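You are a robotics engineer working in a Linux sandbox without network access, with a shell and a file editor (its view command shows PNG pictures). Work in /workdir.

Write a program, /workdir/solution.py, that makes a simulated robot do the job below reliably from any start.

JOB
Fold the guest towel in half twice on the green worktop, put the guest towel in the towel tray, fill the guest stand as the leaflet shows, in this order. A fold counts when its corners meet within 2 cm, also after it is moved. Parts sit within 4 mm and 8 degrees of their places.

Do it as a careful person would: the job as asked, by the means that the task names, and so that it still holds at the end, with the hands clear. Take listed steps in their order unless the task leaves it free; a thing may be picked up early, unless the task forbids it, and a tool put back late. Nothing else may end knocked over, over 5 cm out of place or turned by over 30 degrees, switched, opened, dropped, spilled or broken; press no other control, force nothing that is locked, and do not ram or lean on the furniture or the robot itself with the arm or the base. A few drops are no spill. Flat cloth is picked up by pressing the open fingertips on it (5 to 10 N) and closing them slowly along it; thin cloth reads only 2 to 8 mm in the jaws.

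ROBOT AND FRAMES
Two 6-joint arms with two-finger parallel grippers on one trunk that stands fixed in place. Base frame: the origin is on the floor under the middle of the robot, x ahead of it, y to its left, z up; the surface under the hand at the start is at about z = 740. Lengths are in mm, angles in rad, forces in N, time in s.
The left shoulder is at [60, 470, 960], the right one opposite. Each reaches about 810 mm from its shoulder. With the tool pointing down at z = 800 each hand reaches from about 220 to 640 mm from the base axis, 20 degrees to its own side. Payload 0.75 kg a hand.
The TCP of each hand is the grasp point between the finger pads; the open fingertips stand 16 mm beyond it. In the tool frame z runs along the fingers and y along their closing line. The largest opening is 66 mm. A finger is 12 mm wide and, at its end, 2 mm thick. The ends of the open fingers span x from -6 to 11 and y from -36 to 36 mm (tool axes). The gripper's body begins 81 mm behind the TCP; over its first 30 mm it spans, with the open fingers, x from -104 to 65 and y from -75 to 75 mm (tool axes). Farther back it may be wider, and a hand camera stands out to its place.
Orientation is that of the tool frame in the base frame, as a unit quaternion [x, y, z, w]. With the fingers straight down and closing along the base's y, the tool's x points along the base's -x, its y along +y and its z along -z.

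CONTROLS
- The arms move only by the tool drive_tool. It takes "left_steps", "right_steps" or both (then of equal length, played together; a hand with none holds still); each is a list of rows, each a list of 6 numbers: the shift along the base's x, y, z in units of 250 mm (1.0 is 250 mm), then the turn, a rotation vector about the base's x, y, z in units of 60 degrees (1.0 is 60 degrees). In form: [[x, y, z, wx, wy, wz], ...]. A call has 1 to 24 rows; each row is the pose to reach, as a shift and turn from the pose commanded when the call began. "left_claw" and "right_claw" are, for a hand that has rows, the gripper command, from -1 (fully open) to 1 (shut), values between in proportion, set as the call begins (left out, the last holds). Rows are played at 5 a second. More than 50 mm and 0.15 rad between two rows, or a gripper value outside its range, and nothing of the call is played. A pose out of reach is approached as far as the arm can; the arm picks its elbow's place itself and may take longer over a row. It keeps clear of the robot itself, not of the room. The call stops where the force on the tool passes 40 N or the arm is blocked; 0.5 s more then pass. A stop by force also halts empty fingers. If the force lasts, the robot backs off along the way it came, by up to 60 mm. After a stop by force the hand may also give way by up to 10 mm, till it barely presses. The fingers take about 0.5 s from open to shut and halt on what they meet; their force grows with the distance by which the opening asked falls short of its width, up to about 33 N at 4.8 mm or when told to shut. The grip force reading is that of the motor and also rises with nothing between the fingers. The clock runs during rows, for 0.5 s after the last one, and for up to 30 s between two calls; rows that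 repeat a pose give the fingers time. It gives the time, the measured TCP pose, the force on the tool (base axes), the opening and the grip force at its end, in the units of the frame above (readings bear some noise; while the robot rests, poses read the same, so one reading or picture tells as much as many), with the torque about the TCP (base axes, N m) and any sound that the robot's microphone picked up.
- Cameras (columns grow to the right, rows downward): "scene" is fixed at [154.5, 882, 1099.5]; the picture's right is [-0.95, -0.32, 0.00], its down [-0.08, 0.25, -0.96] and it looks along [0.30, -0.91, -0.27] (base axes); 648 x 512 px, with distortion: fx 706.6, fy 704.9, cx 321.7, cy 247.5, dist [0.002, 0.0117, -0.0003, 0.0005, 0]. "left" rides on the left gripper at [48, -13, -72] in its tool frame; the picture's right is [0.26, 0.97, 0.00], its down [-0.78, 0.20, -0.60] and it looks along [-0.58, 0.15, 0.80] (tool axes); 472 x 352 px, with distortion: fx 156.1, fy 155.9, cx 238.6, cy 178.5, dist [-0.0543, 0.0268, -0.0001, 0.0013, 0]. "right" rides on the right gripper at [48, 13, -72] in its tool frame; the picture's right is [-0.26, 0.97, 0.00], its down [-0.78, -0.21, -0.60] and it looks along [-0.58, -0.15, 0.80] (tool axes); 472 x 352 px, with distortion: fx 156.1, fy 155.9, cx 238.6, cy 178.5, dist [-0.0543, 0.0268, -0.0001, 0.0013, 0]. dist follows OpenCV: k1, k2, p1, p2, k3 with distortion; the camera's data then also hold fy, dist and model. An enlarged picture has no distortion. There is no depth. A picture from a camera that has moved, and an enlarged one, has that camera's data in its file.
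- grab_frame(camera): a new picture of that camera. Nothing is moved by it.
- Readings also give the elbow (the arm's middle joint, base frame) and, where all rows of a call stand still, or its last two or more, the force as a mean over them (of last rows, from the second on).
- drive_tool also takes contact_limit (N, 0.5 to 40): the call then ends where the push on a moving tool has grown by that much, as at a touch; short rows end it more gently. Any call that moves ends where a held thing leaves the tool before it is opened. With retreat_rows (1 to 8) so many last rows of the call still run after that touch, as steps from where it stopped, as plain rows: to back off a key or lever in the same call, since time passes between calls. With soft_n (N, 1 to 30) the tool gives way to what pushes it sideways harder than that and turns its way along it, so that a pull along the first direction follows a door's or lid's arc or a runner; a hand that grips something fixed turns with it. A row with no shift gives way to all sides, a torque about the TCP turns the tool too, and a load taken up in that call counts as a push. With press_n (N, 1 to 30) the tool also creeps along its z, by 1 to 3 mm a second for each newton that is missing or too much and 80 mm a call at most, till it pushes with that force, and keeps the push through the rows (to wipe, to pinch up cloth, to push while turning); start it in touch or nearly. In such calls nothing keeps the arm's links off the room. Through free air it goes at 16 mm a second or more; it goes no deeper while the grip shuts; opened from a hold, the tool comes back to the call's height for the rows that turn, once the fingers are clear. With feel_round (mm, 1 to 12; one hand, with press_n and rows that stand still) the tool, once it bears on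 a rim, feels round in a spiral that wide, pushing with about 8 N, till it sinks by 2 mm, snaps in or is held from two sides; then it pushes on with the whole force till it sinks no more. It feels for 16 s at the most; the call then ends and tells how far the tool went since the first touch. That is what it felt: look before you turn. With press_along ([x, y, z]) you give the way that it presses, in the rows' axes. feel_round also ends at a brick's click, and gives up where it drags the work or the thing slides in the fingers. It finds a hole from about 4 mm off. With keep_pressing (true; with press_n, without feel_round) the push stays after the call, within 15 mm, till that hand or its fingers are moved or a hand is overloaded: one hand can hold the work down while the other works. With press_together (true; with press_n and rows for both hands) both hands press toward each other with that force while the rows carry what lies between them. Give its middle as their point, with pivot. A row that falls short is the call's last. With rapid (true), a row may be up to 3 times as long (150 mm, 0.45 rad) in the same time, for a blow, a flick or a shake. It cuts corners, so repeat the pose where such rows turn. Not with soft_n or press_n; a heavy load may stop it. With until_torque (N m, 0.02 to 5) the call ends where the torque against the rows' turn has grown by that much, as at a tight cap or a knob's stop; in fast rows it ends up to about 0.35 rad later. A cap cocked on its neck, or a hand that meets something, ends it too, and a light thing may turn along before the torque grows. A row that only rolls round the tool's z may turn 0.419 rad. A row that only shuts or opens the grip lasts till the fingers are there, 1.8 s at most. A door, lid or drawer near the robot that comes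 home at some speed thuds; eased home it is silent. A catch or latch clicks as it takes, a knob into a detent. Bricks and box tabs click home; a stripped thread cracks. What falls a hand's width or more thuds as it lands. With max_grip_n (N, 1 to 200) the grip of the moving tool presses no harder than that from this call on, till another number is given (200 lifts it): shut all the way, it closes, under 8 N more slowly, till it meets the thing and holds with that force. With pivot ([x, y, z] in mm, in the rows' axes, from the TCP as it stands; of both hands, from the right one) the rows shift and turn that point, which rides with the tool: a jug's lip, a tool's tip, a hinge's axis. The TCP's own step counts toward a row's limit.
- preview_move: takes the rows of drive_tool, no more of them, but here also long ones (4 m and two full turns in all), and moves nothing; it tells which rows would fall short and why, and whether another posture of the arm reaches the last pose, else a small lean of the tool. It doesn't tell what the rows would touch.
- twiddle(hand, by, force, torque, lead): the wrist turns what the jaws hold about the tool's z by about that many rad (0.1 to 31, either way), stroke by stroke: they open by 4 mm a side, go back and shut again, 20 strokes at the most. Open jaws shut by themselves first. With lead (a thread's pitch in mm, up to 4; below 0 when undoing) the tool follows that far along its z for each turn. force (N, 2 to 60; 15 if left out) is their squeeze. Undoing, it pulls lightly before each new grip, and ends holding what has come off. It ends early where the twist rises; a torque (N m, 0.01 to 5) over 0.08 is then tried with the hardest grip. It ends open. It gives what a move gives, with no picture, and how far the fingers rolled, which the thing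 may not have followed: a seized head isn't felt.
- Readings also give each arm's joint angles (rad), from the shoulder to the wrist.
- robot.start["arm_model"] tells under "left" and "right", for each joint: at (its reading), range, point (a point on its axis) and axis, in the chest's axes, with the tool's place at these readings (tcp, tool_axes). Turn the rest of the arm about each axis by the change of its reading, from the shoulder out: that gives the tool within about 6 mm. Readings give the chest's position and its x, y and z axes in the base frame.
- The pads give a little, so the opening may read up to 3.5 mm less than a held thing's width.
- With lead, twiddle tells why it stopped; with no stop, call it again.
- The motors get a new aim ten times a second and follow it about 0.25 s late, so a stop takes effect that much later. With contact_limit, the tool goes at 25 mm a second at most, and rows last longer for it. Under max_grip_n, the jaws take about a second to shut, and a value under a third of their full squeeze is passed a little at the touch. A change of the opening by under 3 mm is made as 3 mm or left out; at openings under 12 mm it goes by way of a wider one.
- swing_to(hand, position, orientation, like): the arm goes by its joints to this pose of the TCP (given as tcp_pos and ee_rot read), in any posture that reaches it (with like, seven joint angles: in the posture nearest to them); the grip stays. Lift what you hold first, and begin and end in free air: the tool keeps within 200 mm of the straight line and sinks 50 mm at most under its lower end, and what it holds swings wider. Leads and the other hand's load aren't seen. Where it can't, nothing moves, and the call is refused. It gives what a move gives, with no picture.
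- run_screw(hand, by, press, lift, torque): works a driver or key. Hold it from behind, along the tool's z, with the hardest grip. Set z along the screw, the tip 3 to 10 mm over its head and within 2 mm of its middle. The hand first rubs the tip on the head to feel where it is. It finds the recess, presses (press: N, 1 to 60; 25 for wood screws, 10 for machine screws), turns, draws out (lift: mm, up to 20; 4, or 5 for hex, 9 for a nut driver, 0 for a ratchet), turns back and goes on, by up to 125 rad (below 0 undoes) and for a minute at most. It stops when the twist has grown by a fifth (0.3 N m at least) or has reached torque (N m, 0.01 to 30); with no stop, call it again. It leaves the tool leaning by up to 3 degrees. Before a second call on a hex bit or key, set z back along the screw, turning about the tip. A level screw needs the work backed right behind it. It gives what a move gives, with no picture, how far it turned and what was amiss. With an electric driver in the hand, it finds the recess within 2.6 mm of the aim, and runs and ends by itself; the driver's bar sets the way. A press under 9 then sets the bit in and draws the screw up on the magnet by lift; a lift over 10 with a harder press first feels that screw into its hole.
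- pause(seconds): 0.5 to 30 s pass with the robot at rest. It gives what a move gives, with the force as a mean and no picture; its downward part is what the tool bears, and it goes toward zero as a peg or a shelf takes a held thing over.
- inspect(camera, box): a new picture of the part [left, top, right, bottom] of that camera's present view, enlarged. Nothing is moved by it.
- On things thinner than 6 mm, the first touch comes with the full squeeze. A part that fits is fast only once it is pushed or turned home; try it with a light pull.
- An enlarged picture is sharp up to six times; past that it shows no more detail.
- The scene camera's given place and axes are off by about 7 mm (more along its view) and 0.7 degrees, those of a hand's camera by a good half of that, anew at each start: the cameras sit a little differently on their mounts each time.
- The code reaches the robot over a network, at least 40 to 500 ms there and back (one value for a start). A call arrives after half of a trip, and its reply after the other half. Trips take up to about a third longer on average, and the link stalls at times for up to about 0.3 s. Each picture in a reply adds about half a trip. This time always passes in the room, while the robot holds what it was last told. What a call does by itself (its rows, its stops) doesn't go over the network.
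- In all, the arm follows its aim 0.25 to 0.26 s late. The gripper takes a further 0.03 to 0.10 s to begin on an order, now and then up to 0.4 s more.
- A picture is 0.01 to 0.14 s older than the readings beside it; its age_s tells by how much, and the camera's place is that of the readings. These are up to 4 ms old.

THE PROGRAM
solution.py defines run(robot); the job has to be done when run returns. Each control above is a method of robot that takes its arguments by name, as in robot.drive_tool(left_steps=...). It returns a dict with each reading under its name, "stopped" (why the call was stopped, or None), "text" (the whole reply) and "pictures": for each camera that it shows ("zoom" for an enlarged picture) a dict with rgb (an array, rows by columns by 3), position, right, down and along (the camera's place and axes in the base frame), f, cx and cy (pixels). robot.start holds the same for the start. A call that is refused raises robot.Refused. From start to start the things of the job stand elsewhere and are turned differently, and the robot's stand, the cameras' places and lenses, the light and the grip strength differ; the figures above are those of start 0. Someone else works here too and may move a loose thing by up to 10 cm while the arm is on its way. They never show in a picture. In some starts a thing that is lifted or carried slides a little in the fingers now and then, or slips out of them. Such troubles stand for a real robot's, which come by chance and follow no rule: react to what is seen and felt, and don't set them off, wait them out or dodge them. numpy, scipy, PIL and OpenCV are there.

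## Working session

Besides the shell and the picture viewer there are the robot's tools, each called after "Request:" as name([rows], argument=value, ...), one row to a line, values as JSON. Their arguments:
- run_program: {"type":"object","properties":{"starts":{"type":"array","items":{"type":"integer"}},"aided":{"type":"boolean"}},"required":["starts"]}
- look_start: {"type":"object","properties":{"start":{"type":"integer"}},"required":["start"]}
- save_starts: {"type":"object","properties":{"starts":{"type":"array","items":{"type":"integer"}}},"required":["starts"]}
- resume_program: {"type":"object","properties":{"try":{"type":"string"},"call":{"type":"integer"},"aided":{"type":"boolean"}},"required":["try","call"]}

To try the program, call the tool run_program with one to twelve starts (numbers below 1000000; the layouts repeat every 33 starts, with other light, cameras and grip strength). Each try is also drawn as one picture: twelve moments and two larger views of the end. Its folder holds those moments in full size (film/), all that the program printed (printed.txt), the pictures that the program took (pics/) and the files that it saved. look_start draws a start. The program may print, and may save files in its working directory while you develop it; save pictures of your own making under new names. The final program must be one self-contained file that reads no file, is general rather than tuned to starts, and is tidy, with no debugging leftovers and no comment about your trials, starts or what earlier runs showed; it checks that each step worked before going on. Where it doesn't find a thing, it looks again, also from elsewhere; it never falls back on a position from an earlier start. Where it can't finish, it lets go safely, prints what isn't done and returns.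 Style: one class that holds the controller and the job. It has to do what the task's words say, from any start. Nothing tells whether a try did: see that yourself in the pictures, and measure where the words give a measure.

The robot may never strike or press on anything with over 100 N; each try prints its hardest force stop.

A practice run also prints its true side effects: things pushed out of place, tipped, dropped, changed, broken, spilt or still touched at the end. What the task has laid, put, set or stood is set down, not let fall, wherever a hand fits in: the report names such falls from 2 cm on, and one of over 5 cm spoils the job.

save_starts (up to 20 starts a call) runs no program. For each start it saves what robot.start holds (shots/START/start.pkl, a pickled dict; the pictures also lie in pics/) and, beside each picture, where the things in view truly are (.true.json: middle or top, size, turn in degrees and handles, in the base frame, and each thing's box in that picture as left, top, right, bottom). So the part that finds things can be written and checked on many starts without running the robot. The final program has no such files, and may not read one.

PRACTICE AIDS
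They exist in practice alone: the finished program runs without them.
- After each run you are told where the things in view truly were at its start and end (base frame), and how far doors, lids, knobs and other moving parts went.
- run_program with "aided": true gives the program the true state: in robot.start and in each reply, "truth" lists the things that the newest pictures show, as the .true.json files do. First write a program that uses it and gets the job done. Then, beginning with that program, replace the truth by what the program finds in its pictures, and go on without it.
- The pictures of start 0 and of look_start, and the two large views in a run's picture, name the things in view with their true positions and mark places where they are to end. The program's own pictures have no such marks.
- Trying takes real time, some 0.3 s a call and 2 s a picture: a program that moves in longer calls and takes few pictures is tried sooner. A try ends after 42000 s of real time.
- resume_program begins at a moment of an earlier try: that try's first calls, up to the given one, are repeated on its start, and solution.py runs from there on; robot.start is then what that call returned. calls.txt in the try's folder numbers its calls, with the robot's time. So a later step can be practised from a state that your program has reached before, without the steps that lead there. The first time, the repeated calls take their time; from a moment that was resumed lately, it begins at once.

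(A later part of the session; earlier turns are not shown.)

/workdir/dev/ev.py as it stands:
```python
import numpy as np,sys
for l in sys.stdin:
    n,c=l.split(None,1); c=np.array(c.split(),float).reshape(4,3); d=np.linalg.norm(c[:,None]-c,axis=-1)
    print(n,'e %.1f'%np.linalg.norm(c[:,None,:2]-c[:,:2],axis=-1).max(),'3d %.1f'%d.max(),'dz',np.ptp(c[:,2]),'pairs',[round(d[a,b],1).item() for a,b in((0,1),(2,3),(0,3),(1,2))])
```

Request:
run_program(starts=[384,385,386,387,388,389,390,391,392,393,394,395])

```text
start 384: the program ran to its end; ended at 700 s after 497 calls; force stops 0; side effects: none; picture: runs/087_start384/film.png
truly, at the start (base frame, mm): guest towel middle [515.0, -156.0, 763.0], its own corners [[428.0, -161.0, 743.0], [521.0, -217.0, 743.0], [655.0, -197.0, 743.0], [439.0, -146.0, 794.0]], 23% lying open; towel tray top [535.0, -451.0, 744.0], turned -95.0 degrees; cotton pot middle [395.0, 297.0, 761.0], turned 123.0 degrees; guest tumbler middle [475.0, 426.0, 776.0], turned -58.0 degrees; wrapped guest soap middle [372.0, -82.0, 754.0], turned 73.0 degrees; blue miniature middle [517.0, 60.0, 777.0], turned -42.0 degrees; yellow miniature middle [262.0, 292.0, 777.0], turned 66.0 degrees; red miniature middle [457.0, 32.0, 777.0], turned 169.0 degrees; purple miniature middle [333.0, 371.0, 777.0], turned -130.0 degrees; pot lid middle [348.0, 123.0, 747.0], turned -101.0 degrees; tumbler cover middle [334.0, 5.0, 747.0], turned -52.0 degrees; guest stand middle [539.0, 215.0, 751.0], turned -84.0 degrees
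truly, at the end (base frame, mm): guest towel middle [530.0, -452.0, 756.0], its own corners [[430.0, -499.0, 765.0], [427.0, -501.0, 747.0], [428.0, -510.0, 752.0], [425.0, -512.0, 758.0]], 27% lying open; green worktop top [636.0, -122.0, 740.0], turned -84.0 degrees; towel tray top [535.0, -451.0, 744.0], turned -95.0 degrees; cotton pot middle [525.0, 134.0, 769.0], turned 104.0 degrees; guest tumbler middle [508.0, 273.0, 784.0], turned -74.0 degrees; wrapped guest soap middle [517.0, 202.0, 762.0], turned 97.0 degrees; blue miniature middle [573.0, 291.0, 785.0], turned -18.0 degrees; yellow miniature middle [579.0, 240.0, 785.0], turned -151.0 degrees; red miniature middle [584.0, 188.0, 785.0], turned 154.0 degrees; purple miniature middle [591.0, 137.0, 785.0], turned -143.0 degrees; pot lid middle [525.0, 133.0, 787.0], turned -168.0 degrees; tumbler cover middle [508.0, 274.0, 817.0], turned -72.0 degrees; towel tray middle [535.0, -451.0, 752.0], turned -95.0 degrees; guest stand middle [543.0, 210.0, 751.0], turned -83.0 degrees
The job is done.

start 385: the program ran to its end; ended at 793 s after 544 calls; force stops 0; side effects: none; picture: runs/087_start385/film.png
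truly, at the start (base frame, mm): guest towel middle [554.0, -132.0, 763.0], its own corners [[465.0, -115.0, 743.0], [542.0, -193.0, 743.0], [678.0, -213.0, 743.0], [486.0, -97.0, 793.0]], 23% lying open; green worktop top [624.0, -76.0, 740.0], turned -92.0 degrees; cotton pot middle [370.0, 375.0, 761.0], turned -173.0 degrees; guest tumbler middle [583.0, 463.0, 776.0], turned -114.0 degrees; wrapped guest soap middle [379.0, -13.0, 754.0], turned 127.0 degrees; blue miniature middle [562.0, 58.0, 777.0], turned 40.0 degrees; yellow miniature middle [436.0, 280.0, 777.0], turned -137.0 degrees; red miniature middle [442.0, 355.0, 777.0], turned 14.0 degrees; purple miniature middle [303.0, 103.0, 777.0], turned 53.0 degrees; pot lid middle [411.0, 156.0, 747.0], turned 170.0 degrees; tumbler cover middle [312.0, 211.0, 747.0], turned -9.0 degrees; guest stand middle [574.0, 271.0, 751.0], turned -92.0 degrees; leaflet middle [752.0, 91.0, 873.0], turned -92.0 degrees; towel tray middle [551.0, -359.0, 752.0], turned -106.0 degrees
truly, at the end (base frame, mm): guest towel middle [544.0, -363.0, 755.0], its own corners [[438.0, -395.0, 767.0], [433.0, -394.0, 747.0], [433.0, -397.0, 753.0], [434.0, -406.0, 759.0]], 27% lying open; green worktop top [624.0, -76.0, 740.0], turned -92.0 degrees; towel tray top [551.0, -359.0, 744.0], turned -106.0 degrees; cotton pot middle [550.0, 197.0, 769.0], turned 140.0 degrees; guest tumbler middle [554.0, 337.0, 784.0], turned -127.0 degrees; wrapped guest soap middle [551.0, 265.0, 762.0], turned -91.0 degrees; blue miniature middle [618.0, 345.0, 785.0], turned 111.0 degrees; yellow miniature middle [617.0, 293.0, 785.0], turned -72.0 degrees; red miniature middle [616.0, 241.0, 785.0], turned 45.0 degrees; purple miniature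 middle [615.0, 188.0, 785.0], turned -173.0 degrees; pot lid middle [550.0, 197.0, 787.0], turned 79.0 degrees; tumbler cover middle [553.0, 337.0, 817.0], turned -12.0 degrees; towel tray middle [551.0, -359.0, 752.0], turned -106.0 degrees; guest stand middle [578.0, 268.0, 751.0], turned -91.0 degrees
Mishap: the towel slipped out
The job is done.

start 386: the program ran to its end; ended at 1083 s after 683 calls; force stops 0; side effects: none; picture: runs/087_start386/film.png
truly, at the start (base frame, mm): guest towel middle [444.0, -161.0, 764.0], its own corners [[362.0, -134.0, 743.0], [428.0, -222.0, 743.0], [550.0, -260.0, 743.0], [375.0, -118.0, 787.0]], 23% lying open; green worktop top [583.0, -62.0, 740.0], turned -90.0 degrees; towel tray top [451.0, -480.0, 744.0], turned -59.0 degrees; cotton pot middle [447.0, 467.0, 761.0], turned -105.0 degrees; guest tumbler middle [285.0, 275.0, 776.0], turned 76.0 degrees; wrapped guest soap middle [439.0, 62.0, 754.0], turned -52.0 degrees; blue miniature middle [481.0, 125.0, 777.0], turned -104.0 degrees; yellow miniature middle [617.0, 145.0, 777.0], turned -107.0 degrees; red miniature middle [584.0, 84.0, 777.0], turned 73.0 degrees; purple miniature middle [347.0, 320.0, 777.0], turned 98.0 degrees; pot lid middle [358.0, 171.0, 747.0], turned -113.0 degrees; tumbler cover middle [343.0, 3.0, 747.0], turned 16.0 degrees; guest stand middle [525.0, 284.0, 751.0], turned -90.0 degrees
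truly, at the end (base frame, mm): guest towel middle [453.0, -484.0, 756.0], its own corners [[401.0, -587.0, 749.0], [403.0, -591.0, 757.0], [391.0, -575.0, 767.0], [392.0, -578.0, 747.0]], 27% lying open; green worktop top [583.0, -62.0, 740.0], turned -90.0 degrees; towel tray top [451.0, -480.0, 744.0], turned -59.0 degrees; cotton pot middle [499.0, 215.0, 769.0], turned -158.0 degrees; guest tumbler middle [503.0, 356.0, 784.0], turned 112.0 degrees; wrapped guest soap middle [501.0, 283.0, 762.0], turned -91.0 degrees; blue miniature middle [568.0, 364.0, 785.0], turned -78.0 degrees; yellow miniature middle [567.0, 312.0, 785.0], turned -27.0 degrees; red miniature middle [565.0, 260.0, 785.0], turned 143.0 degrees; purple miniature middle [564.0, 209.0, 785.0], turned -92.0 degrees; pot lid middle [499.0, 215.0, 787.0], turned -98.0 degrees; tumbler cover middle [502.0, 356.0, 817.0], turned -55.0 degrees; towel tray middle [451.0, -480.0, 752.0], turned -59.0 degrees; guest stand middle [527.0, 287.0, 751.0], turned -91.0 degrees
Mishap: the towel's corners don't meet
The job is done.

start 387: the program ran to its end; ended at 743 s after 497 calls; force stops 0; side effects: none; picture: runs/087_start387/film.png
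truly, at the start (base frame, mm): guest towel middle [485.0, -196.0, 763.0], its own corners [[396.0, -185.0, 743.0], [477.0, -260.0, 743.0], [606.0, -278.0, 743.0], [408.0, -168.0, 787.0]], 24% lying open; green worktop top [614.0, -71.0, 740.0], turned -89.0 degrees; towel tray top [487.0, -430.0, 744.0], turned -108.0 degrees; cotton pot middle [429.0, 185.0, 761.0], turned -58.0 degrees; guest tumbler middle [313.0, 355.0, 776.0], turned 119.0 degrees; wrapped guest soap middle [433.0, 299.0, 754.0], turned -14.0 degrees; blue miniature middle [538.0, 77.0, 777.0], turned -161.0 degrees; yellow miniature middle [528.0, 11.0, 777.0], turned -47.0 degrees; red miniature middle [625.0, 33.0, 777.0], turned -96.0 degrees; purple miniature middle [375.0, -71.0, 777.0], turned 162.0 degrees; pot lid middle [397.0, 422.0, 747.0], turned 167.0 degrees; tumbler cover middle [416.0, 25.0, 747.0], turned -124.0 degrees; guest stand middle [549.0, 273.0, 751.0], turned -89.0 degrees; towel tray middle [487.0, -430.0, 752.0], turned -108.0 degrees
truly, at the end (base frame, mm): guest towel middle [489.0, -436.0, 756.0], its own corners [[383.0, -459.0, 765.0], [379.0, -466.0, 747.0], [379.0, -475.0, 752.0], [378.0, -471.0, 758.0]], 27% lying open; green worktop top [614.0, -71.0, 740.0], turned -89.0 degrees; towel tray top [487.0, -430.0, 744.0], turned -108.0 degrees; cotton pot middle [528.0, 196.0, 769.0], turned -73.0 degrees; guest tumbler middle [525.0, 336.0, 784.0], turned 106.0 degrees; wrapped guest soap middle [527.0, 264.0, 762.0], turned 91.0 degrees; blue miniature middle [590.0, 348.0, 785.0], turned -99.0 degrees; yellow miniature middle [592.0, 296.0, 785.0], turned 106.0 degrees; red miniature middle [593.0, 245.0, 785.0], turned -11.0 degrees; purple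 miniature middle [594.0, 192.0, 785.0], turned -119.0 degrees; pot lid middle [528.0, 197.0, 787.0], turned 99.0 degrees; tumbler cover middle [525.0, 335.0, 817.0], turned -134.0 degrees; towel tray middle [487.0, -430.0, 752.0], turned -108.0 degrees; guest stand middle [553.0, 269.0, 751.0], turned -89.0 degrees
The job is done.

start 388: the program ran to its end; ended at 792 s after 544 calls; force stops 0; side effects: none; picture: runs/087_start388/film.png
truly, at the start (base frame, mm): guest towel middle [480.0, -80.0, 764.0], its own corners [[397.0, -101.0, 743.0], [499.0, -141.0, 743.0], [623.0, -107.0, 743.0], [404.0, -84.0, 795.0]], 23% lying open; green worktop top [581.0, -11.0, 740.0], turned -87.0 degrees; towel tray top [421.0, -457.0, 744.0], turned -91.0 degrees; cotton pot middle [243.0, 321.0, 761.0], turned 43.0 degrees; guest tumbler middle [296.0, 563.0, 776.0], turned -121.0 degrees; wrapped guest soap middle [509.0, 53.0, 754.0], turned 124.0 degrees; blue miniature middle [507.0, 186.0, 777.0], turned 52.0 degrees; yellow miniature middle [319.0, 205.0, 777.0], turned -42.0 degrees; red miniature middle [320.0, 348.0, 777.0], turned -178.0 degrees; purple miniature middle [373.0, 208.0, 777.0], turned 112.0 degrees; pot lid middle [456.0, 506.0, 747.0], turned 162.0 degrees; tumbler cover middle [371.0, 98.0, 747.0], turned 11.0 degrees; guest stand middle [502.0, 330.0, 751.0], turned -87.0 degrees; leaflet middle [749.0, 191.0, 873.0], turned -101.0 degrees
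truly, at the end (base frame, mm): guest towel middle [421.0, -466.0, 756.0], its own corners [[319.0, -507.0, 768.0], [314.0, -514.0, 747.0], [315.0, -524.0, 752.0], [319.0, -520.0, 759.0]], 26% lying open; green worktop top [581.0, -11.0, 740.0], turned -87.0 degrees; towel tray top [421.0, -457.0, 744.0], turned -91.0 degrees; cotton pot middle [483.0, 254.0, 769.0], turned 156.0 degrees; guest tumbler middle [474.0, 393.0, 784.0], turned 172.0 degrees; wrapped guest soap middle [479.0, 322.0, 762.0], turned 94.0 degrees; blue miniature middle [539.0, 409.0, 785.0], turned 102.0 degrees; yellow miniature middle [543.0, 357.0, 785.0], turned 42.0 degrees; red miniature middle [546.0, 305.0, 785.0], turned -125.0 degrees; purple miniature middle [550.0, 253.0, 785.0], turned -140.0 degrees; pot lid middle [483.0, 254.0, 787.0], turned 147.0 degrees; tumbler cover middle [475.0, 392.0, 817.0], turned 3.0 degrees; towel tray middle [421.0, -457.0, 752.0], turned -91.0 degrees; guest stand middle [505.0, 328.0, 751.0], turned -86.0 degrees
Trying again: the soap doesn't go into its place
The job is done.

start 389: the program ran to its end; ended at 1755 s after 979 calls; force stops 0; side effects: none; picture: runs/087_start389/film.png
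truly, at the start (base frame, mm): guest towel middle [439.0, -75.0, 763.0], its own corners [[365.0, -78.0, 743.0], [445.0, -143.0, 743.0], [572.0, -131.0, 743.0], [358.0, -71.0, 789.0]], 24% lying open; green worktop top [619.0, -27.0, 740.0], turned -90.0 degrees; towel tray top [525.0, -449.0, 744.0], turned -115.0 degrees; cotton pot middle [380.0, 329.0, 761.0], turned 121.0 degrees; guest tumbler middle [321.0, 441.0, 776.0], turned 13.0 degrees; wrapped guest soap middle [306.0, 125.0, 754.0], turned 5.0 degrees; blue miniature middle [459.0, 252.0, 777.0], turned 17.0 degrees; yellow miniature middle [471.0, 111.0, 777.0], turned -98.0 degrees; red miniature middle [568.0, 473.0, 777.0], turned -111.0 degrees; purple miniature middle [635.0, 154.0, 777.0], turned 58.0 degrees; pot lid middle [579.0, 43.0, 747.0], turned -33.0 degrees; tumbler cover middle [392.0, 126.0, 747.0], turned -57.0 degrees; guest stand middle [559.0, 318.0, 751.0], turned -90.0 degrees
truly, at the end (base frame, mm): guest towel middle [518.0, -455.0, 756.0], its own corners [[408.0, -460.0, 768.0], [404.0, -469.0, 747.0], [401.0, -478.0, 752.0], [402.0, -474.0, 758.0]], 27% lying open; green worktop top [619.0, -27.0, 740.0], turned -90.0 degrees; towel tray top [525.0, -449.0, 744.0], turned -115.0 degrees; cotton pot middle [532.0, 246.0, 769.0], turned 97.0 degrees; guest tumbler middle [536.0, 386.0, 784.0], turned 19.0 degrees; wrapped guest soap middle [534.0, 315.0, 762.0], turned 88.0 degrees; blue miniature middle [602.0, 395.0, 785.0], turned 62.0 degrees; yellow miniature middle [601.0, 343.0, 785.0], turned -13.0 degrees; red miniature middle [598.0, 291.0, 785.0], turned -50.0 degrees; purple miniature middle [598.0, 238.0, 785.0], turned 62.0 degrees; pot lid middle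 [533.0, 246.0, 787.0], turned 83.0 degrees; tumbler cover middle [536.0, 386.0, 817.0], turned -44.0 degrees; towel tray middle [525.0, -449.0, 752.0], turned -115.0 degrees; guest stand middle [560.0, 318.0, 751.0], turned -91.0 degrees
Mishap: the towel's corners don't meet
Mishap: the fingers don't get hold of the folded towel
Mishap: the towel's hem doesn't lie flat
Trying again: the tumbler wasn't where it had been
The job is done.

start 390: the program ran to its end; ended at 682 s after 470 calls; force stops 0; side effects: none; picture: runs/087_start390/film.png
truly, at the start (base frame, mm): guest towel middle [418.0, -149.0, 764.0], its own corners [[341.0, -111.0, 743.0], [392.0, -206.0, 743.0], [522.0, -256.0, 743.0], [354.0, -103.0, 791.0]], 23% lying open; green worktop top [578.0, -87.0, 740.0], turned -96.0 degrees; towel tray top [472.0, -442.0, 744.0], turned -108.0 degrees; cotton pot middle [620.0, 466.0, 761.0], turned -72.0 degrees; guest tumbler middle [345.0, 269.0, 776.0], turned -156.0 degrees; wrapped guest soap middle [559.0, 4.0, 754.0], turned -57.0 degrees; blue miniature middle [352.0, 169.0, 777.0], turned -125.0 degrees; yellow miniature middle [459.0, 312.0, 777.0], turned 4.0 degrees; red miniature middle [436.0, 197.0, 777.0], turned -157.0 degrees; purple miniature middle [382.0, 356.0, 777.0], turned -27.0 degrees; pot lid middle [518.0, 115.0, 747.0], turned 161.0 degrees; tumbler cover middle [619.0, 89.0, 747.0], turned 135.0 degrees; guest stand middle [553.0, 262.0, 751.0], turned -96.0 degrees
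truly, at the end (base frame, mm): guest towel middle [466.0, -446.0, 756.0], its own corners [[358.0, -467.0, 766.0], [352.0, -470.0, 747.0], [351.0, -475.0, 753.0], [353.0, -480.0, 757.0]], 27% lying open; green worktop top [578.0, -87.0, 740.0], turned -96.0 degrees; towel tray top [472.0, -442.0, 744.0], turned -108.0 degrees; cotton pot middle [521.0, 192.0, 769.0], turned -101.0 degrees; guest tumbler middle [537.0, 332.0, 784.0], turned -137.0 degrees; wrapped guest soap middle [529.0, 259.0, 762.0], turned -96.0 degrees; blue miniature middle [603.0, 335.0, 785.0], turned -128.0 degrees; yellow miniature middle [598.0, 284.0, 785.0], turned 121.0 degrees; red miniature middle [592.0, 231.0, 785.0], turned 18.0 degrees; purple miniature middle [587.0, 179.0, 785.0], turned 80.0 degrees; pot lid middle [521.0, 191.0, 787.0], turned 146.0 degrees; tumbler cover middle [537.0, 332.0, 817.0], turned 153.0 degrees; towel tray middle [472.0, -442.0, 752.0], turned -108.0 degrees; guest stand middle [555.0, 261.0, 751.0], turned -96.0 degrees
The job is done.

start 391: the program ran to its end; ended at 831 s after 508 calls; force stops 0; side effects: none; picture: runs/087_start391/film.png
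truly, at the start (base frame, mm): guest towel middle [523.0, -252.0, 763.0], its own corners [[432.0, -242.0, 743.0], [515.0, -315.0, 743.0], [650.0, -328.0, 743.0], [445.0, -224.0, 787.0]], 24% lying open; green worktop top [609.0, -174.0, 740.0], turned -90.0 degrees; towel tray top [509.0, -555.0, 744.0], turned -84.0 degrees; cotton pot middle [447.0, -22.0, 761.0], turned -8.0 degrees; guest tumbler middle [433.0, 287.0, 776.0], turned -66.0 degrees; wrapped guest soap middle [582.0, -99.0, 754.0], turned -91.0 degrees; blue miniature middle [345.0, 412.0, 777.0], turned -166.0 degrees; yellow miniature middle [404.0, 207.0, 777.0], turned -82.0 degrees; red miniature middle [334.0, 133.0, 777.0], turned -118.0 degrees; purple miniature middle [300.0, 301.0, 777.0], turned 30.0 degrees; pot lid middle [443.0, 87.0, 747.0], turned -102.0 degrees; tumbler cover middle [344.0, -130.0, 747.0], turned -125.0 degrees; guest stand middle [550.0, 171.0, 751.0], turned -90.0 degrees
truly, at the end (base frame, mm): guest towel middle [515.0, -556.0, 756.0], its own corners [[426.0, -632.0, 766.0], [422.0, -616.0, 747.0], [428.0, -628.0, 751.0], [421.0, -632.0, 757.0]], 26% lying open; green worktop top [609.0, -174.0, 740.0], turned -90.0 degrees; towel tray top [509.0, -555.0, 744.0], turned -84.0 degrees; cotton pot middle [527.0, 98.0, 769.0], turned 33.0 degrees; guest tumbler middle [529.0, 236.0, 784.0], turned -65.0 degrees; wrapped guest soap middle [529.0, 165.0, 762.0], turned 89.0 degrees; blue miniature middle [596.0, 247.0, 785.0], turned -142.0 degrees; yellow miniature middle [595.0, 195.0, 785.0], turned -26.0 degrees; red miniature middle [594.0, 143.0, 785.0], turned 50.0 degrees; purple miniature middle [593.0, 91.0, 785.0], turned 133.0 degrees; pot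 lid middle [527.0, 98.0, 787.0], turned 104.0 degrees; tumbler cover middle [529.0, 236.0, 817.0], turned -109.0 degrees; towel tray middle [509.0, -555.0, 752.0], turned -84.0 degrees
Trying again: the soap has been moved
The job is done.

start 392: the program ran to its end; ended at 848 s after 480 calls; force stops 0; side effects: none; picture: runs/087_start392/film.png
truly, at the start (base frame, mm): guest towel middle [435.0, -201.0, 761.0], its own corners [[358.0, -230.0, 743.0], [459.0, -257.0, 743.0], [567.0, -238.0, 743.0], [358.0, -196.0, 786.0]], 24% lying open; green worktop top [600.0, -108.0, 740.0], turned -91.0 degrees; towel tray top [535.0, -520.0, 744.0], turned -92.0 degrees; cotton pot middle [295.0, 392.0, 761.0], turned -30.0 degrees; guest tumbler middle [384.0, 263.0, 776.0], turned -97.0 degrees; wrapped guest soap middle [409.0, -27.0, 754.0], turned 85.0 degrees; blue miniature middle [406.0, 198.0, 777.0], turned -130.0 degrees; yellow miniature middle [419.0, 119.0, 777.0], turned 56.0 degrees; red miniature middle [349.0, 188.0, 777.0], turned -101.0 degrees; purple miniature middle [517.0, -25.0, 777.0], turned 80.0 degrees; pot lid middle [488.0, 78.0, 747.0], turned -115.0 degrees; tumbler cover middle [304.0, 95.0, 747.0], turned 169.0 degrees; guest stand middle [546.0, 239.0, 751.0], turned -91.0 degrees; leaflet middle [788.0, 152.0, 873.0], turned -84.0 degrees
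truly, at the end (base frame, mm): guest towel middle [530.0, -522.0, 756.0], its own corners [[435.0, -578.0, 765.0], [427.0, -580.0, 747.0], [429.0, -587.0, 752.0], [434.0, -588.0, 758.0]], 26% lying open; green worktop top [600.0, -108.0, 740.0], turned -91.0 degrees; towel tray top [535.0, -520.0, 744.0], turned -92.0 degrees; cotton pot middle [524.0, 165.0, 769.0], turned -114.0 degrees; guest tumbler middle [523.0, 305.0, 784.0], turned -82.0 degrees; wrapped guest soap middle [524.0, 232.0, 762.0], turned 90.0 degrees; blue miniature middle [590.0, 315.0, 785.0], turned -61.0 degrees; yellow miniature middle [590.0, 262.0, 785.0], turned 114.0 degrees; red miniature middle [590.0, 211.0, 785.0], turned -37.0 degrees; purple miniature middle [589.0, 159.0, 785.0], turned 178.0 degrees; pot lid middle [525.0, 165.0, 787.0], turned -151.0 degrees; tumbler cover middle [523.0, 305.0, 817.0], turned -164.0 degrees; towel tray middle [535.0, -520.0, 752.0], turned -92.0 degrees; guest stand middle [550.0, 237.0, 751.0], turned -90.0 degrees
Trying again: the stand has been moved
The job is done.

start 393: the program ran to its end; ended at 1252 s after 697 calls; force stops 0; side effects: none; picture: runs/087_start393/film.png
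truly, at the start (base frame, mm): guest towel middle [491.0, -161.0, 765.0], its own corners [[405.0, -172.0, 743.0], [499.0, -225.0, 743.0], [629.0, -200.0, 743.0], [415.0, -169.0, 800.0]], 23% lying open; green worktop top [591.0, -87.0, 740.0], turned -83.0 degrees; towel tray top [558.0, -392.0, 744.0], turned -101.0 degrees; cotton pot middle [327.0, 422.0, 761.0], turned 61.0 degrees; guest tumbler middle [273.0, 120.0, 776.0], turned 103.0 degrees; wrapped guest soap middle [469.0, 446.0, 754.0], turned 82.0 degrees; blue miniature middle [264.0, 344.0, 777.0], turned 14.0 degrees; yellow miniature middle [312.0, 55.0, 777.0], turned 124.0 degrees; red miniature middle [548.0, -23.0, 777.0], turned 139.0 degrees; purple miniature middle [324.0, 188.0, 777.0], turned -102.0 degrees; pot lid middle [441.0, 59.0, 747.0], turned -53.0 degrees; tumbler cover middle [324.0, 266.0, 747.0], turned 107.0 degrees; guest stand middle [490.0, 249.0, 751.0], turned -83.0 degrees; leaflet middle [699.0, 232.0, 873.0], turned -78.0 degrees
truly, at the end (base frame, mm): guest towel middle [565.0, -393.0, 757.0], its own corners [[461.0, -424.0, 747.0], [460.0, -437.0, 767.0], [457.0, -441.0, 757.0], [459.0, -438.0, 751.0]], 26% lying open; green worktop top [591.0, -87.0, 740.0], turned -83.0 degrees; towel tray top [558.0, -392.0, 744.0], turned -101.0 degrees; cotton pot middle [477.0, 173.0, 769.0], turned -20.0 degrees; guest tumbler middle [463.0, 312.0, 784.0], turned 127.0 degrees; wrapped guest soap middle [470.0, 242.0, 762.0], turned 96.0 degrees; blue miniature middle [528.0, 329.0, 785.0], turned 28.0 degrees; yellow miniature middle [533.0, 277.0, 785.0], turned -119.0 degrees; red miniature middle [537.0, 226.0, 785.0], turned -66.0 degrees; purple miniature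 middle [543.0, 173.0, 785.0], turned 50.0 degrees; pot lid middle [478.0, 173.0, 787.0], turned -156.0 degrees; tumbler cover middle [463.0, 312.0, 817.0], turned 89.0 degrees; towel tray middle [558.0, -392.0, 752.0], turned -101.0 degrees; guest stand middle [496.0, 247.0, 751.0], turned -84.0 degrees
Mishap: the fingers don't get hold of the hem
Mishap: the towel's hem doesn't lie flat
The job is done.

start 394: the program ran to its end; ended at 734 s after 444 calls; force stops 0; side effects: none; picture: runs/087_start394/film.png
truly, at the start (base frame, mm): guest towel middle [423.0, -21.0, 763.0], its own corners [[337.0, 0.0, 743.0], [411.0, -87.0, 743.0], [535.0, -116.0, 743.0], [349.0, 15.0, 778.0]], 24% lying open; green worktop top [578.0, -13.0, 740.0], turned -95.0 degrees; towel tray top [406.0, -411.0, 744.0], turned -126.0 degrees; cotton pot middle [300.0, 276.0, 761.0], turned -175.0 degrees; guest tumbler middle [410.0, 150.0, 776.0], turned 16.0 degrees; wrapped guest soap middle [489.0, 76.0, 754.0], turned 20.0 degrees; blue miniature middle [279.0, 130.0, 777.0], turned -137.0 degrees; yellow miniature middle [542.0, 488.0, 777.0], turned -25.0 degrees; red miniature middle [554.0, 50.0, 777.0], turned 131.0 degrees; purple miniature middle [376.0, 390.0, 777.0], turned 89.0 degrees; pot lid middle [417.0, 583.0, 747.0], turned 111.0 degrees; tumbler cover middle [428.0, 272.0, 747.0], turned -99.0 degrees; guest stand middle [545.0, 336.0, 751.0], turned -95.0 degrees; towel tray middle [406.0, -411.0, 752.0], turned -126.0 degrees; leaflet middle [724.0, 287.0, 873.0], turned -97.0 degrees
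truly, at the end (base frame, mm): guest towel middle [408.0, -423.0, 756.0], its own corners [[300.0, -404.0, 767.0], [295.0, -402.0, 747.0], [290.0, -414.0, 752.0], [291.0, -412.0, 757.0]], 27% lying open; green worktop top [578.0, -13.0, 740.0], turned -95.0 degrees; towel tray top [406.0, -411.0, 744.0], turned -126.0 degrees; cotton pot middle [517.0, 266.0, 769.0], turned -172.0 degrees; guest tumbler middle [529.0, 407.0, 784.0], turned 30.0 degrees; wrapped guest soap middle [523.0, 334.0, 762.0], turned 86.0 degrees; blue miniature middle [595.0, 411.0, 785.0], turned -74.0 degrees; yellow miniature middle [591.0, 359.0, 785.0], turned 30.0 degrees; red miniature middle [587.0, 308.0, 785.0], turned -126.0 degrees; purple miniature middle [583.0, 255.0, 785.0], turned 127.0 degrees; pot lid middle [517.0, 265.0, 787.0], turned 47.0 degrees; tumbler cover middle [530.0, 408.0, 817.0], turned -90.0 degrees; towel tray middle [406.0, -411.0, 752.0], turned -126.0 degrees; guest stand middle [549.0, 336.0, 751.0], turned -94.0 degrees
The job is done.

start 395: the program ran to its end; ended at 1206 s after 612 calls; force stops 0; side effects: none; picture: runs/087_start395/film.png
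truly, at the start (base frame, mm): guest towel middle [529.0, -159.0, 764.0], its own corners [[440.0, -163.0, 743.0], [534.0, -222.0, 743.0], [674.0, -202.0, 743.0], [451.0, -142.0, 794.0]], 23% lying open; green worktop top [634.0, -107.0, 740.0], turned -89.0 degrees; towel tray top [502.0, -429.0, 744.0], turned -60.0 degrees; cotton pot middle [374.0, 180.0, 761.0], turned 121.0 degrees; guest tumbler middle [450.0, -9.0, 776.0], turned 143.0 degrees; wrapped guest soap middle [546.0, 31.0, 754.0], turned -15.0 degrees; blue miniature middle [572.0, -35.0, 777.0], turned -107.0 degrees; yellow miniature middle [454.0, 87.0, 777.0], turned 80.0 degrees; red miniature middle [458.0, 253.0, 777.0], turned -4.0 degrees; purple miniature middle [307.0, 343.0, 777.0], turned -116.0 degrees; pot lid middle [348.0, -124.0, 747.0], turned -163.0 degrees; tumbler cover middle [350.0, 16.0, 747.0], turned -103.0 degrees; guest stand middle [566.0, 237.0, 751.0], turned -89.0 degrees; towel tray middle [502.0, -429.0, 752.0], turned -60.0 degrees
truly, at the end (base frame, mm): guest towel middle [503.0, -428.0, 756.0], its own corners [[438.0, -520.0, 764.0], [450.0, -531.0, 747.0], [459.0, -537.0, 754.0], [443.0, -526.0, 759.0]], 28% lying open; green worktop top [634.0, -107.0, 740.0], turned -89.0 degrees; towel tray top [502.0, -429.0, 744.0], turned -60.0 degrees; cotton pot middle [543.0, 167.0, 769.0], turned 166.0 degrees; guest tumbler middle [540.0, 307.0, 784.0], turned -165.0 degrees; wrapped guest soap middle [542.0, 234.0, 762.0], turned 91.0 degrees; blue miniature middle [607.0, 318.0, 785.0], turned -145.0 degrees; yellow miniature middle [608.0, 266.0, 785.0], turned 139.0 degrees; red miniature middle [608.0, 213.0, 785.0], turned 125.0 degrees; purple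 miniature middle [609.0, 162.0, 785.0], turned -3.0 degrees; pot lid middle [544.0, 167.0, 787.0], turned -40.0 degrees; tumbler cover middle [540.0, 307.0, 817.0], turned -165.0 degrees; towel tray middle [502.0, -429.0, 752.0], turned -60.0 degrees; guest stand middle [568.0, 239.0, 751.0], turned -89.0 degrees
Mishap: the fingers miss the hanging towel
The job is done.
```

```bash
cd /workdir/dev; python3 ev.py <<EOF
384 430 -499 765 427 -501 747 428 -510 752 425 -512 758
385 438 -395 767 433 -394 747 433 -397 753 434 -406 759
386 401 -587 749 403 -591 757 391 -575 767 392 -578 747
387 383 -459 765 379 -466 747 379 -475 752 378 -471 758
388 319 -507 768 314 -514 747 315 -524 752 319 -520 759
389 408 -460 768 404 -469 747 401 -478 752 402 -474 758
390 358 -467 766 352 -470 747 351 -475 753 353 -480 757
391 426 -632 766 422 -616 747 428 -628 751 421 -632 757
392 435 -578 765 427 -580 747 429 -587 752 434 -588 758
393 461 -424 747 460 -437 767 457 -441 757 459 -438 751
394 300 -404 767 295 -402 747 290 -414 752 291 -412 757
395 438 -520 764 450 -531 747 459 -537 754 443 -526 759
EOF
cd ..; grep -v '# DEBUG$' src/60_towel.py | sed -n 318,560p;  ls runs/087_start395/pics/*.png | sed 's/.*\///' | sort -n | sed 's/.png//;s/_left/L/;s/_right/R/;s/_zoom/Z/;s/_scene/S/' | sed -n 110,190p | tr '\n' ' '
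```

```text
384 e 13.9 3d 18.4 dz 18.0 pairs [18.4, 7.0, 15.6, 10.3]
385 e 12.0 3d 20.6 dz 20.0 pairs [20.6, 10.9, 14.2, 6.7]
386 e 20.0 3d 23.8 dz 20.0 pairs [9.2, 20.2, 12.9, 22.4]
387 e 16.5 3d 21.0 dz 18.0 pairs [19.7, 7.3, 14.8, 10.3]
388 e 17.5 3d 23.7 dz 21.0 pairs [22.7, 9.0, 15.8, 11.2]
389 e 19.3 3d 25.1 dz 21.0 pairs [23.2, 7.3, 18.2, 10.7]
390 e 13.9 3d 20.1 dz 19.0 pairs [20.1, 6.7, 16.6, 7.9]
391 e 16.5 3d 25.2 dz 19.0 pairs [25.2, 10.0, 10.3, 14.0]
392 e 10.8 3d 19.8 dz 18.0 pairs [19.8, 7.9, 12.2, 8.8]
393 e 17.5 3d 23.9 dz 20.0 pairs [23.9, 7.0, 14.7, 11.2]
394 e 14.1 3d 20.7 dz 20.0 pairs [20.7, 5.5, 15.7, 13.9]
395 e 27.0 3d 28.8 dz 17.0 pairs [23.5, 20.0, 9.3, 12.9]
                across = bearing(corner.inward) - np.pi / 4
                pose = self.edge_pose("right", corner.tip + INSET * heading(across + np.pi / 2), across, 40, 0.1, 0.35)
                if self.pinch({"right": pose}, 40):
                    return length(corner.tip - held)
        return None

    def spread_out(self):
        """Hangs the towel by the two corners and lays its lower half out flat.

        The diagonal fold leaves the cloth wound round the left corner, so that hand rises first and unwinds it.
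        """
        def paths(span, *stages, unwound=2.3, aside=0.0):
            both = self.abreast(line, span, *stages, aside=aside)
            both["left"] = [(pos - 20 * UP, rot @ turn(UP * -unwound)) for pos, rot in both["left"]]
            return both

        line = self.bench_line(-100, 14)
        line.way -= 0.08
        nearer = max(length((self.bench_line(-64, 92).middle - self.arms["left"].shoulder)[:2]) - 625, 0)
        rising = paths(250, (130, 220, 0), unwound=0.7)["left"] + paths(160, (30, 520, 0), aside=nearer)["left"]
        following = [self.hem_pose("right", self.bench_line(-80, left).middle + UP * high, line.way, 0, tilt)
                     for left, high, tilt in ((-25, 180, 0.3), (nearer - 55, 330, 0.8))]
        self.carry({"left": rising, "right": following}, hold=3)
        self.carry(paths(222, (-70, 425, 0), aside=nearer / 2), hold=4)
        stages = (-70, 405, 0), (25, 367, 0), (110, 320, 0), (215, 170, 0), (225, 95, 0), (210, 50, 0)
        self.carry(paths(222, *stages), pace=20, hold=1)
        self.stay(HANDS, 2, grip=50)
        self.follow(paths(222, (190, 130, 0)))
        self.follow(paths(240, (130, 190, 0), unwound=1.0))

    def open_out(self):
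        """Gets the towel to lie with one short hem flat. Returns where that should be."""
        holder, middle, apart = "right", self.take_heap(), None
        for _ in range(4):
            self.hang_up(holder, middle)
            self.lay_diagonal(*self.take_diagonal(holder, by_corner=bool(apart)))
            apart = self.take_free_corner()
            if apart and apart < SHORT + 10:
                self.spread_out()
                return Bag(**vars(self.bench_line(-90)), width=SHORT)
            if apart:
                self.stay(["left"], 2, grip=OPEN)
            holder, middle = "right" if apart else "left", self.bench.middle
        raise Trouble("the towel doesn't open out")

    # ------------------------------------------------------------------ folding

    def look_down(self, middle, way):
        """Both hands' outlines of the towel, from its two sides."""
        self.follow(self.abreast(Bag(middle=middle, way=way), 230, (0, 190, 0)), hold=2, grip=dict.fromkeys(HANDS, OPEN))
        return [self.see_towel(hand) for hand in HANDS]

    def find_hem(self, hem):
        """The pair of clean corners, a hem's width apart, that is most like the hem expected."""
        outlines = self.look_down(hem.middle + 40 * heading(hem.way), hem.way)
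        corners = [corner for outline in outlines for corner in self.flat_corners(outline)]
        options = []
        for left in corners:
            for right in corners:
                found = self.hem_between(left.tip, right.tip)
                skew = max(abs(wrap(bearing(one.inward) - found.way + side * np.pi / 4))
                           for one, side in ((left, 1), (right, -1)))
                if abs(found.width - hem.width) < 18 and abs(wrap(found.way - hem.way)) < 0.7 and skew < 0.3:
                    options.append((left.flaw + right.flaw, found))
        if not options:
            raise Trouble("the towel's hem doesn't lie flat")
        found = min(options, key=lambda option: option[0])[1]
        return Bag(middle=found.middle, way=found.way, width=hem.width)

    def take_hem(self, find, opening, roll, tilts, scoop=()):
        """Both hands take the hem that `find` gives, each close to a corner."""
        for _ in range(5):
            hem = find()
            span = hem.width - 2 * INSET
            self.follow(self.abreast(hem, max(span, 200), (15, 150, 0)))
            self.follow(self.abreast(hem, span + 20, (15, 75, 0)), hold=2, grip=dict.fromkeys(HANDS, opening))
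            if self.see_hem(hem, 32) == len(HANDS):
                to_left = heading(hem.way + np.pi / 2) * (hem.width / 2 - INSET)
                if self.pinch({hand: self.edge_pose(hand, hem.middle + side * to_left, hem.way, opening, roll, tilt)
                               for (hand, side), tilt in zip(SIDES.items(), tilts)}, opening, scoop=scoop):
                    return hem
        raise Trouble("the fingers don't get hold of the hem")

    def close_fold(self, foot, sense, roll, height, bite, aside, seers):
        """Brings the hem in the hands over to the lower corners, which lie at about `foot`, and lets go.

        With sense 1 the hands come from the far side, with -1 from the near side.
        Returns how far the cloth now sticks out beyond the lower corner under the right hand.
        """
        def paths(*stages, tilt=0.3):
            return self.abreast(foot, span, *[(sense * far, high, lean) for far, high, lean in stages], aside=aside, tilt=tilt)

        span, short = foot.width - 2 * INSET + 2, 55
        for attempt in range(4):
            stage = bite + short, max(32 + 0.6 * short, 60), 0.6 * roll
            self.carry(paths(stage, tilt=0.3 if span > 200 else 0.42), pace=15, hold=2)
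            seen = self.see_hem(foot, 60 + 10 * attempt, sense, seers)
            if seen == len(seers):
                break
            short = 25 if seen and short > 25 else min(short + 25, 105)
        else:
            raise Trouble("the lower corners don't lie flat")
        self.carry(paths((bite + 14, height + 18, roll)), pace=15, hold=2)
        self.see_hem(foot, 20, sense, seers)
        self.carry(paths((bite, height, roll)), pace=10, hold=1)
        self.follow(paths((bite - 9, height + 3, roll)), grip=dict.fromkeys(HANDS, 18), hold=1)
        span += 10
        self.follow(paths((bite - 22, height + 14, roll), (bite - 28, height + 50, roll)), 20, 2, dict.fromkeys(HANDS, 44))
        lower = foot.middle
        self.see_hem(foot, 30, sense, ["right"])
        return foot.middle - lower

    def first_fold(self, hem):
        """Hangs the towel by a hem, lays its lower half down and brings the hem back over it.

        The hem is laid a little aside, since the second fold shifts the inner layer against the outer one.
        """
        hem = self.take_hem(lambda: self.find_hem(hem), 36, 0.1, (0.35, 0.35))
        span, foot = SHORT - 2 * INSET, Bag(**vars(self.bench_line(-LONG / 4)), width=SHORT)
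        self.carry(self.abreast(hem, span, (100, 210, 0), (100, 400, 0)))
        self.carry(self.abreast(foot, span, (-70, 400, 0), aside=-9), hold=5, pace=25)
        self.carry(self.abreast(foot, span, (30, 364, 0), (120, 322, 0), (245, 166, 0), (160, 120, 0.1)), pace=20)
        jut = self.close_fold(foot, 1, roll=0.5, height=18, bite=23, aside=-9, seers=HANDS)
        return Bag(middle=foot.middle + heading(foot.way) * LONG / 4, way=foot.way, jut=jut)

    def second_fold(self, sheet):
        """Lifts the left edge, draws the towel in till the right edge is within reach, and lays the one on the other.

        How thick the cloth reads in the right hand tells how much of it the fingers have taken.
        """
        def left_edge():
            self.measure_fold(sheet, HALVED, (10, 22))
            way = sheet.way - np.pi / 2
            return Bag(middle=sheet.middle - heading(way) * sheet.size[1] / 2, way=way, width=sheet.size[0])

        edge = self.take_hem(left_edge, 44, 0.3, (0.45, 0.2), scoop=((36, 4), (26, 5), (14, 5)))
        span, ahead = edge.width - 2 * INSET, heading(edge.way)
        bite = np.interp(self.width("right"), (5.3, 6.5, 8.2, 9.5), (23, 33, 33, 27)) + self.extra_bite
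        for drawn in range(120, 200, 10):
            farthest = edge.middle + turn(UP * edge.way) @ (SHORT - 22 - drawn, span / 2, 0)
            if length((farthest - self.arms["left"].shoulder)[:2]) < 670:
                break
        foot = Bag(middle=edge.middle + ahead * (SHORT + 10 - drawn), way=edge.way, width=edge.width)
        self.carry(self.abreast(edge, span, (10, 70, 0), (105 - drawn, 150, 0), tilt=0.43), pace=15, hold=1)
        self.carry(self.abreast(foot, span, (-140, 120, -0.1), (-105, 95, -0.25), tilt=0.43), pace=15)
        jut = self.close_fold(foot, -1, roll=-0.5, height=26, bite=bite, aside=0, seers=["right"])
        if max(length(jut), length(sheet.jut + jut)) > 12.5:
            self.extra_bite = np.clip(self.extra_bite + 0.12 * jut @ ahead, 0, 5)
            raise Trouble("the towel's corners don't meet")
        return Bag(middle=foot.middle - heading(foot.way) * SHORT / 4, way=foot.way + np.pi / 2)

    @staticmethod
    def check_fold(sheet, size, slack):
        """A folded towel has its proper size and fills its rectangle only if its corners meet."""
        if (np.abs(sheet.size - size) > slack).any() or sheet.fill < 0.86:
            raise Trouble("the towel's corners don't meet")

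    def measure_fold(self, sheet, size, slack):
        """Brings up to date where the folded towel lies, and checks the fold."""
        for _ in range(2):
            before = sheet.middle
            vars(sheet).update(vars(self.sheet(self.look_down(sheet.middle, sheet.way), sheet.way)))
            if length(sheet.middle - before) < 35:
                break
        self.check_fold(sheet, size, slack)

    # ------------------------------------------------------------------ the tray

    def take_pack(self, pack):
        """The right hand lifts the folded towel close to where its corners meet, all four layers in its fingers."""
        for _ in range(4):
            self.measure_fold(pack, QUARTERED, (11, 10))
            way = pack.way
            edge = pack.middle + turn(UP * way) @ (-pack.size[0] / 2, -OFF_CENTRE, 0)
            self.rest("left")
            self.follow(self.single_file(edge, way, (20, 0, 110, 0)), hold=2)
            seen = self.sheet([self.see_towel("right", TABLE + 12)], way)
            pose = self.edge_pose("right", edge, way, 60, 0.4, 0.0)
            if length(seen.middle - pack.middle) < 15 and self.pinch({"right": pose}, 60, 28, ((50, 5), (40, 4), (28, 0))):
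                stages = (30, 0, 50, 0.4), (80, 0, 120, 0), (120, 0, 225, 0)
                return self.carry(self.single_file(edge, way, *stages), pace=20, hold=2)
        raise Trouble("the fingers don't get hold of the folded towel")

    def single_file(self, origin, way, *stages):
        """A path for the right hand alone. A stage is (ahead of the origin, to its left, above it, roll)."""
        return {"right": [self.hem_pose("right", origin + turn(UP * way) @ place, way, roll, 0.0) for *place, roll in stages]}

    def inside_tray(self, points):
        """How far these points are inside the tray's walls."""
        pos, rot = self.place_of(self.things["tray"])
        return (TRAY_INSIDE - np.abs((points[..., :2] - pos[:2]) @ rot[:2, :2])).min(-1)

    def stow(self, pack):
        """Draws the folded towel into the tray, and looks whether it lies inside and is still folded."""
        tray = self.things["tray"]
        self.take_pack(pack)
        for _ in range(3):
            middle, rot = self.place_of(tray)
            way = bearing(rot[:, 1] * np.sign(rot[0, 1]))
            end = middle + heading(way) * (LONG / 4 + 12) + 4 * UP
            self.carry(self.single_file(end, way, (15, 0, 225, 0)), pace=25, hold=4)
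            self.look("right", ["tray"])
            if length(self.place_of(tray)[0] - middle) < 8:
                break
        stages = (15, 0, 178, 0), (-50, -6, 148, 0.25), (-136, -18, 60, 0.25), (-175, -OFF_CENTRE, 22, 0.25)
        self.carry(self.single_file(end, way, *stages), pace=15, hold=2)
        self.stay(["right"], 2, grip=50)
        self.follow(self.single_file(end, way, (-183, -OFF_CENTRE, 47, 0.25), (-190, -OFF_CENTRE, 85, 0.25)), pace=20)
        self.travel({"right": self.viewpoint("right", middle, 240)}, grip={"right": OPEN})
        outline = self.see_towel("right", TABLE + 20)
        self.check_fold(self.sheet([outline], way), QUARTERED, (14, 12))
        if self.inside_tray(outline.points).min() < -2:
            raise Trouble("the towel lies on the tray's rim")
430L 432L 436L 445L 447L 449L 455L 457L 459L 469L 472L 474L 480L 482L 486L 495L 498L 500L 508L 511L 513L 521L 523L 525L 533L 535L 537L 544L 546L 548L 555L 557L 559L 568L 570L 572L 579L 581L 583L 590L 593L 602L 604L 606L 613L 615L 618L 625L 627L 633L 635L 637L 646L 648L 651L 658L 660L 669L 671L 
```

```bash
cd /workdir; grep -v '# DEBUG$' src/40_cloth_vision.py
```

```text
    # ------------------------------------------------------------------ seeing the towel

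    def towel_outline(self, view, z=CLOTH):
        """The towel's outline at height z, anticlockwise in 2 mm steps, and where it is seen against something else."""
        mask = np.isin(view.labels, [LABEL[name] for name in ("orange", "red", "wood")])
        surely = ndimage.binary_opening(view.labels == LABEL["orange"], np.ones((9, 9)))
        for thing in self.things.values():
            if thing.known and set(thing.colours) & {"red", "wood", "yellow"}:
                pos, rot = self.place_of(thing)
                if (pos - view.pos) @ view.rot[2] > 60:
                    shape = grow(paint(mask.shape, [project(view, pos + piece @ rot.T) for piece in thing.pieces]), 2)
                    mask &= ~shape | surely & (thing.name == "stand")
        cells = np.indices(MAP_SHAPE).transpose(1, 2, 0)
        seen = (np.dstack([from_cells(cells), np.full(MAP_SHAPE, z)]) - view.pos) @ view.rot.T
        pixels = np.clip(seen[..., :2] / np.maximum(seen[..., 2:], 1e-3) * view.focal + view.centre, -9, 9000)
        labels = sample(view.labels, pixels, outside=LABEL["hidden"])
        cover = sample(cv2.GaussianBlur(mask.astype(np.float32), (0, 0), 0.7), pixels, True)
        patches, count = ndimage.label(cv2.morphologyEx((cover > 0.5).astype(np.uint8), cv2.MORPH_OPEN, np.ones((2, 2))))
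        near = length(from_cells(cells) - view.pos[:2]) < 2.2 * (view.pos[2] - z)
        worth = ndimage.sum(near & (labels == LABEL["orange"]), patches, np.arange(count + 1)) * (np.arange(count + 1) > 0)
        if worth.max() * CELL ** 2 < 2500:
            return None
        patch = grow(patches == worth.argmax(), 2)
        fine = cv2.resize(cover * patch, None, fx=2, fy=2) > 0.5
        contours = cv2.findContours(fine.astype(np.uint8), cv2.RETR_EXTERNAL, cv2.CHAIN_APPROX_NONE)[0]
        points = from_cells(max(contours, key=len)[:, 0, ::-1] / 2 - 0.25)
        points = ndimage.gaussian_filter1d(points, 1.0, axis=0, mode="wrap")
        points = np.vstack([points, points[0]])
        way = np.r_[0, np.cumsum(length(np.diff(points, axis=0)))]
        points = np.stack([np.interp(np.arange(0, way[-1], 2.0), way, column) for column in points.T], 1)
        hidden = grow(labels == LABEL["hidden"], 3.5)
        clear = sample(hidden.astype(np.uint8), to_cells(points)[None, :, ::-1], outside=1)[0] == 0
        return Bag(points=points, clear=clear, mask=(cover > 0.5) & patch, hidden=hidden,
                   shade=sample(view.tone[..., 2].astype(np.float32), pixels, True))

    @staticmethod
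    def flat_corners(outline):
        """The outline's right-angled corners, best first. A low `flaw` means straight edges and even shade."""
        if outline is None:
            return []
        points, count = outline.points, len(outline.points)
        ahead, behind = (unit(np.roll(points, -k, 0) - points) for k in (14, -14))
        sharpness = (ahead * behind).sum(1) - 9 * (ahead[:, 0] * behind[:, 1] < ahead[:, 1] * behind[:, 0])
        corners = []
        for i in np.nonzero((sharpness == ndimage.maximum_filter1d(sharpness, 21, mode="wrap")) & (sharpness > -0.5))[0]:
            lines, bends = [], []
            for side in (1, -1):
                index = (i + side * np.arange(3, 23)) % count
                index = index[:np.argmin(np.r_[outline.clear[index], False])]
                if len(index) < 12:
                    break
                near = points[index]
                way = np.linalg.svd(near - near.mean(0))[2][0]
                way = way * np.sign(way @ (near[-1] - near[0]))
                lines.append((near.mean(0), way)), bends.append(np.std(near @ [-way[1], way[0]]))
            if len(lines) < 2:
                continue
            (a, u), (b, v) = lines
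            skew = abs(np.arcsin(np.clip(u @ v, -1, 1)))
            if skew > 0.6:
                continue
            tip = a + u * np.linalg.solve(np.c_[u, -v], b - a)[0]
            grid = np.stack(np.meshgrid(np.arange(5, 56, 2.0), np.arange(5, 56, 2.0)), -1).reshape(-1, 2)
            grid = grid[length(grid) < 62]
            cells = to_cells(tip + grid @ np.array([u, v]))[None, :, ::-1]
            free = sample(outline.hidden.astype(np.uint8), cells)[0] == 0
            shade = sample(cv2.GaussianBlur(outline.shade, (0, 0), 1.0), cells, True)[0][free]
            uneven = np.std(shade) if free.mean() > 0.5 else 0.1
            flaw = skew / 0.12 + max(bends) / 0.8 + uneven / 0.025 + length(tip - points[i]) / 4
            corners.append(Bag(tip=at(tip, TABLE), inward=unit(at(u + v, 0)), flaw=flaw))
        return sorted(corners, key=lambda corner: corner.flaw)

    @staticmethod
    def corner_near(outline, guess, edges, within):
        """The corner close to a guess whose edges run off in these two directions, or None."""
        if outline is None:
            return None
        local = (outline.points[outline.clear] - guess[:2]) @ edges[:, :2].T
        near = local[length(local) < within + 15]
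        if not len(near):
            return None
        tip = near[near.sum(1).argmin()].copy()
        for k in (0, 1, 0, 1):
            across, along = (local - tip).T[[k, 1 - k]]
            band = (along > 12) & (along < 36) & (np.abs(across) < 0.8 * along)
            if band.sum() < 4:
                return None
            tip[k] += np.median(across[band])
        return at(guess + tip @ edges, TABLE) if length(tip) < within else None

    def see_towel(self, hand, z=CLOTH):
        """Takes a picture, brings the map up to date with it and returns the towel's outline."""
        outline = self.towel_outline(self.look(hand, THINGS), z)
        if outline is not None:
            self.ground.towel = largest(outline.mask | self.ground.towel & outline.hidden)
        return outline

    def see_hem(self, hem, within, sense=1, hands=HANDS):
        """Brings a hem's place up to date. Returns how many of these hands saw their own corner of it.

        With sense 1 the cloth lies beyond the hem, with -1 before it.
        """
        ahead, left = heading(hem.way), heading(hem.way + np.pi / 2)
        guesses = [hem.middle + left * SIDES[hand] * hem.width / 2 for hand in hands]
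        corners = [self.corner_near(self.see_towel(hand), guess, np.array([ahead * sense, -left * SIDES[hand]]), within)
                   for hand, guess in zip(hands, guesses)]
        shifts = [corner - guess for corner, guess in zip(corners, guesses) if corner is not None]
        if len(shifts) == 2:
            if abs(length(corners[0] - corners[1]) - hem.width) > 16:
                return 0
            vars(hem).update(vars(self.hem_between(*corners)))
        elif shifts:
            hem.middle = hem.middle + shifts[0]
        return len(shifts)

    @staticmethod
    def hem_between(left, right):
        return Bag(middle=(left + right) / 2, way=bearing(left - right) - np.pi / 2, width=length(left - right))

    @staticmethod
    def sheet(outlines, way):
        """The smallest rectangle round the towel as these outlines have it, its first axis close to a heading."""
        outlines = [outline for outline in outlines if outline is not None]
        if not outlines:
            raise Trouble("the towel isn't to be seen")
        mask = np.any([one.mask for one in outlines], 0) & np.all([one.mask | one.hidden for one in outlines], 0)
        points = MAP_POINTS[largest(ndimage.binary_opening(mask, np.ones((3, 3))))]
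        if len(points) < 100:
            raise Trouble("the pictures of the towel disagree")
        middle, _, angle = cv2.minAreaRect(points.astype(np.float32))
        way += wrap(np.radians(angle) - way, np.pi / 2)
        size = np.ptp(points @ turn(UP * way)[:2, :2], axis=0)
        return Bag(middle=at(middle, TABLE), way=way, size=size, fill=len(points) * CELL ** 2 / size.prod())

    def lowest_ray(self, hand, near, within):
        """The camera's place, and its ray to the lowest point of the cloth that hangs near a plumb line, or None.

        Woodwork of a like colour is told from the cloth by its going on down, far below the camera.
        """
        view = self.picture(hand)
        ahead = at(near - view.pos, 0)
        slopes, sides = np.arange(-0.32, 1.7, 0.005), np.arange(-1, 1, 0.005)
        sides = sides[np.abs(sides) * length(ahead) < within + 50]
        rays = unit(ahead) + sides[:, None] * np.cross(UP, unit(ahead)) + slopes[:, None, None] * UP
        pixels = project(view, view.pos + 100 * rays)
        red, blue, light = sample(view.tone.astype(np.float32), pixels, True).transpose(2, 0, 1)
        warm = (red > 0.36) & (blue < 0.1) & (light > -2.6)
        hidden = ~warm & (sample(view.labels, pixels, outside=LABEL["hidden"]) == LABEL["hidden"])
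        rooted = np.logical_and.accumulate(grow(warm | hidden, 2))
        warm &= ~grow(rooted & ((rooted & warm)[slopes < -0.05].sum(0) > 5), 5)
        cloth = ndimage.binary_opening(warm & (red > 0.5), np.ones((4, 4)))
        patches, _ = ndimage.label(warm | hidden & grow(cloth, 30))
        main = patches == np.bincount(patches[cloth & (slopes > 0.15)[:, None]], minlength=1).argmax()
        cloth = ndimage.binary_propagation(cloth & main, mask=warm) & (np.abs(sides) * length(ahead) < within)
        return (view.pos, unit(rays[cloth][:16].mean(0))) if cloth.sum() > 60 else None
```

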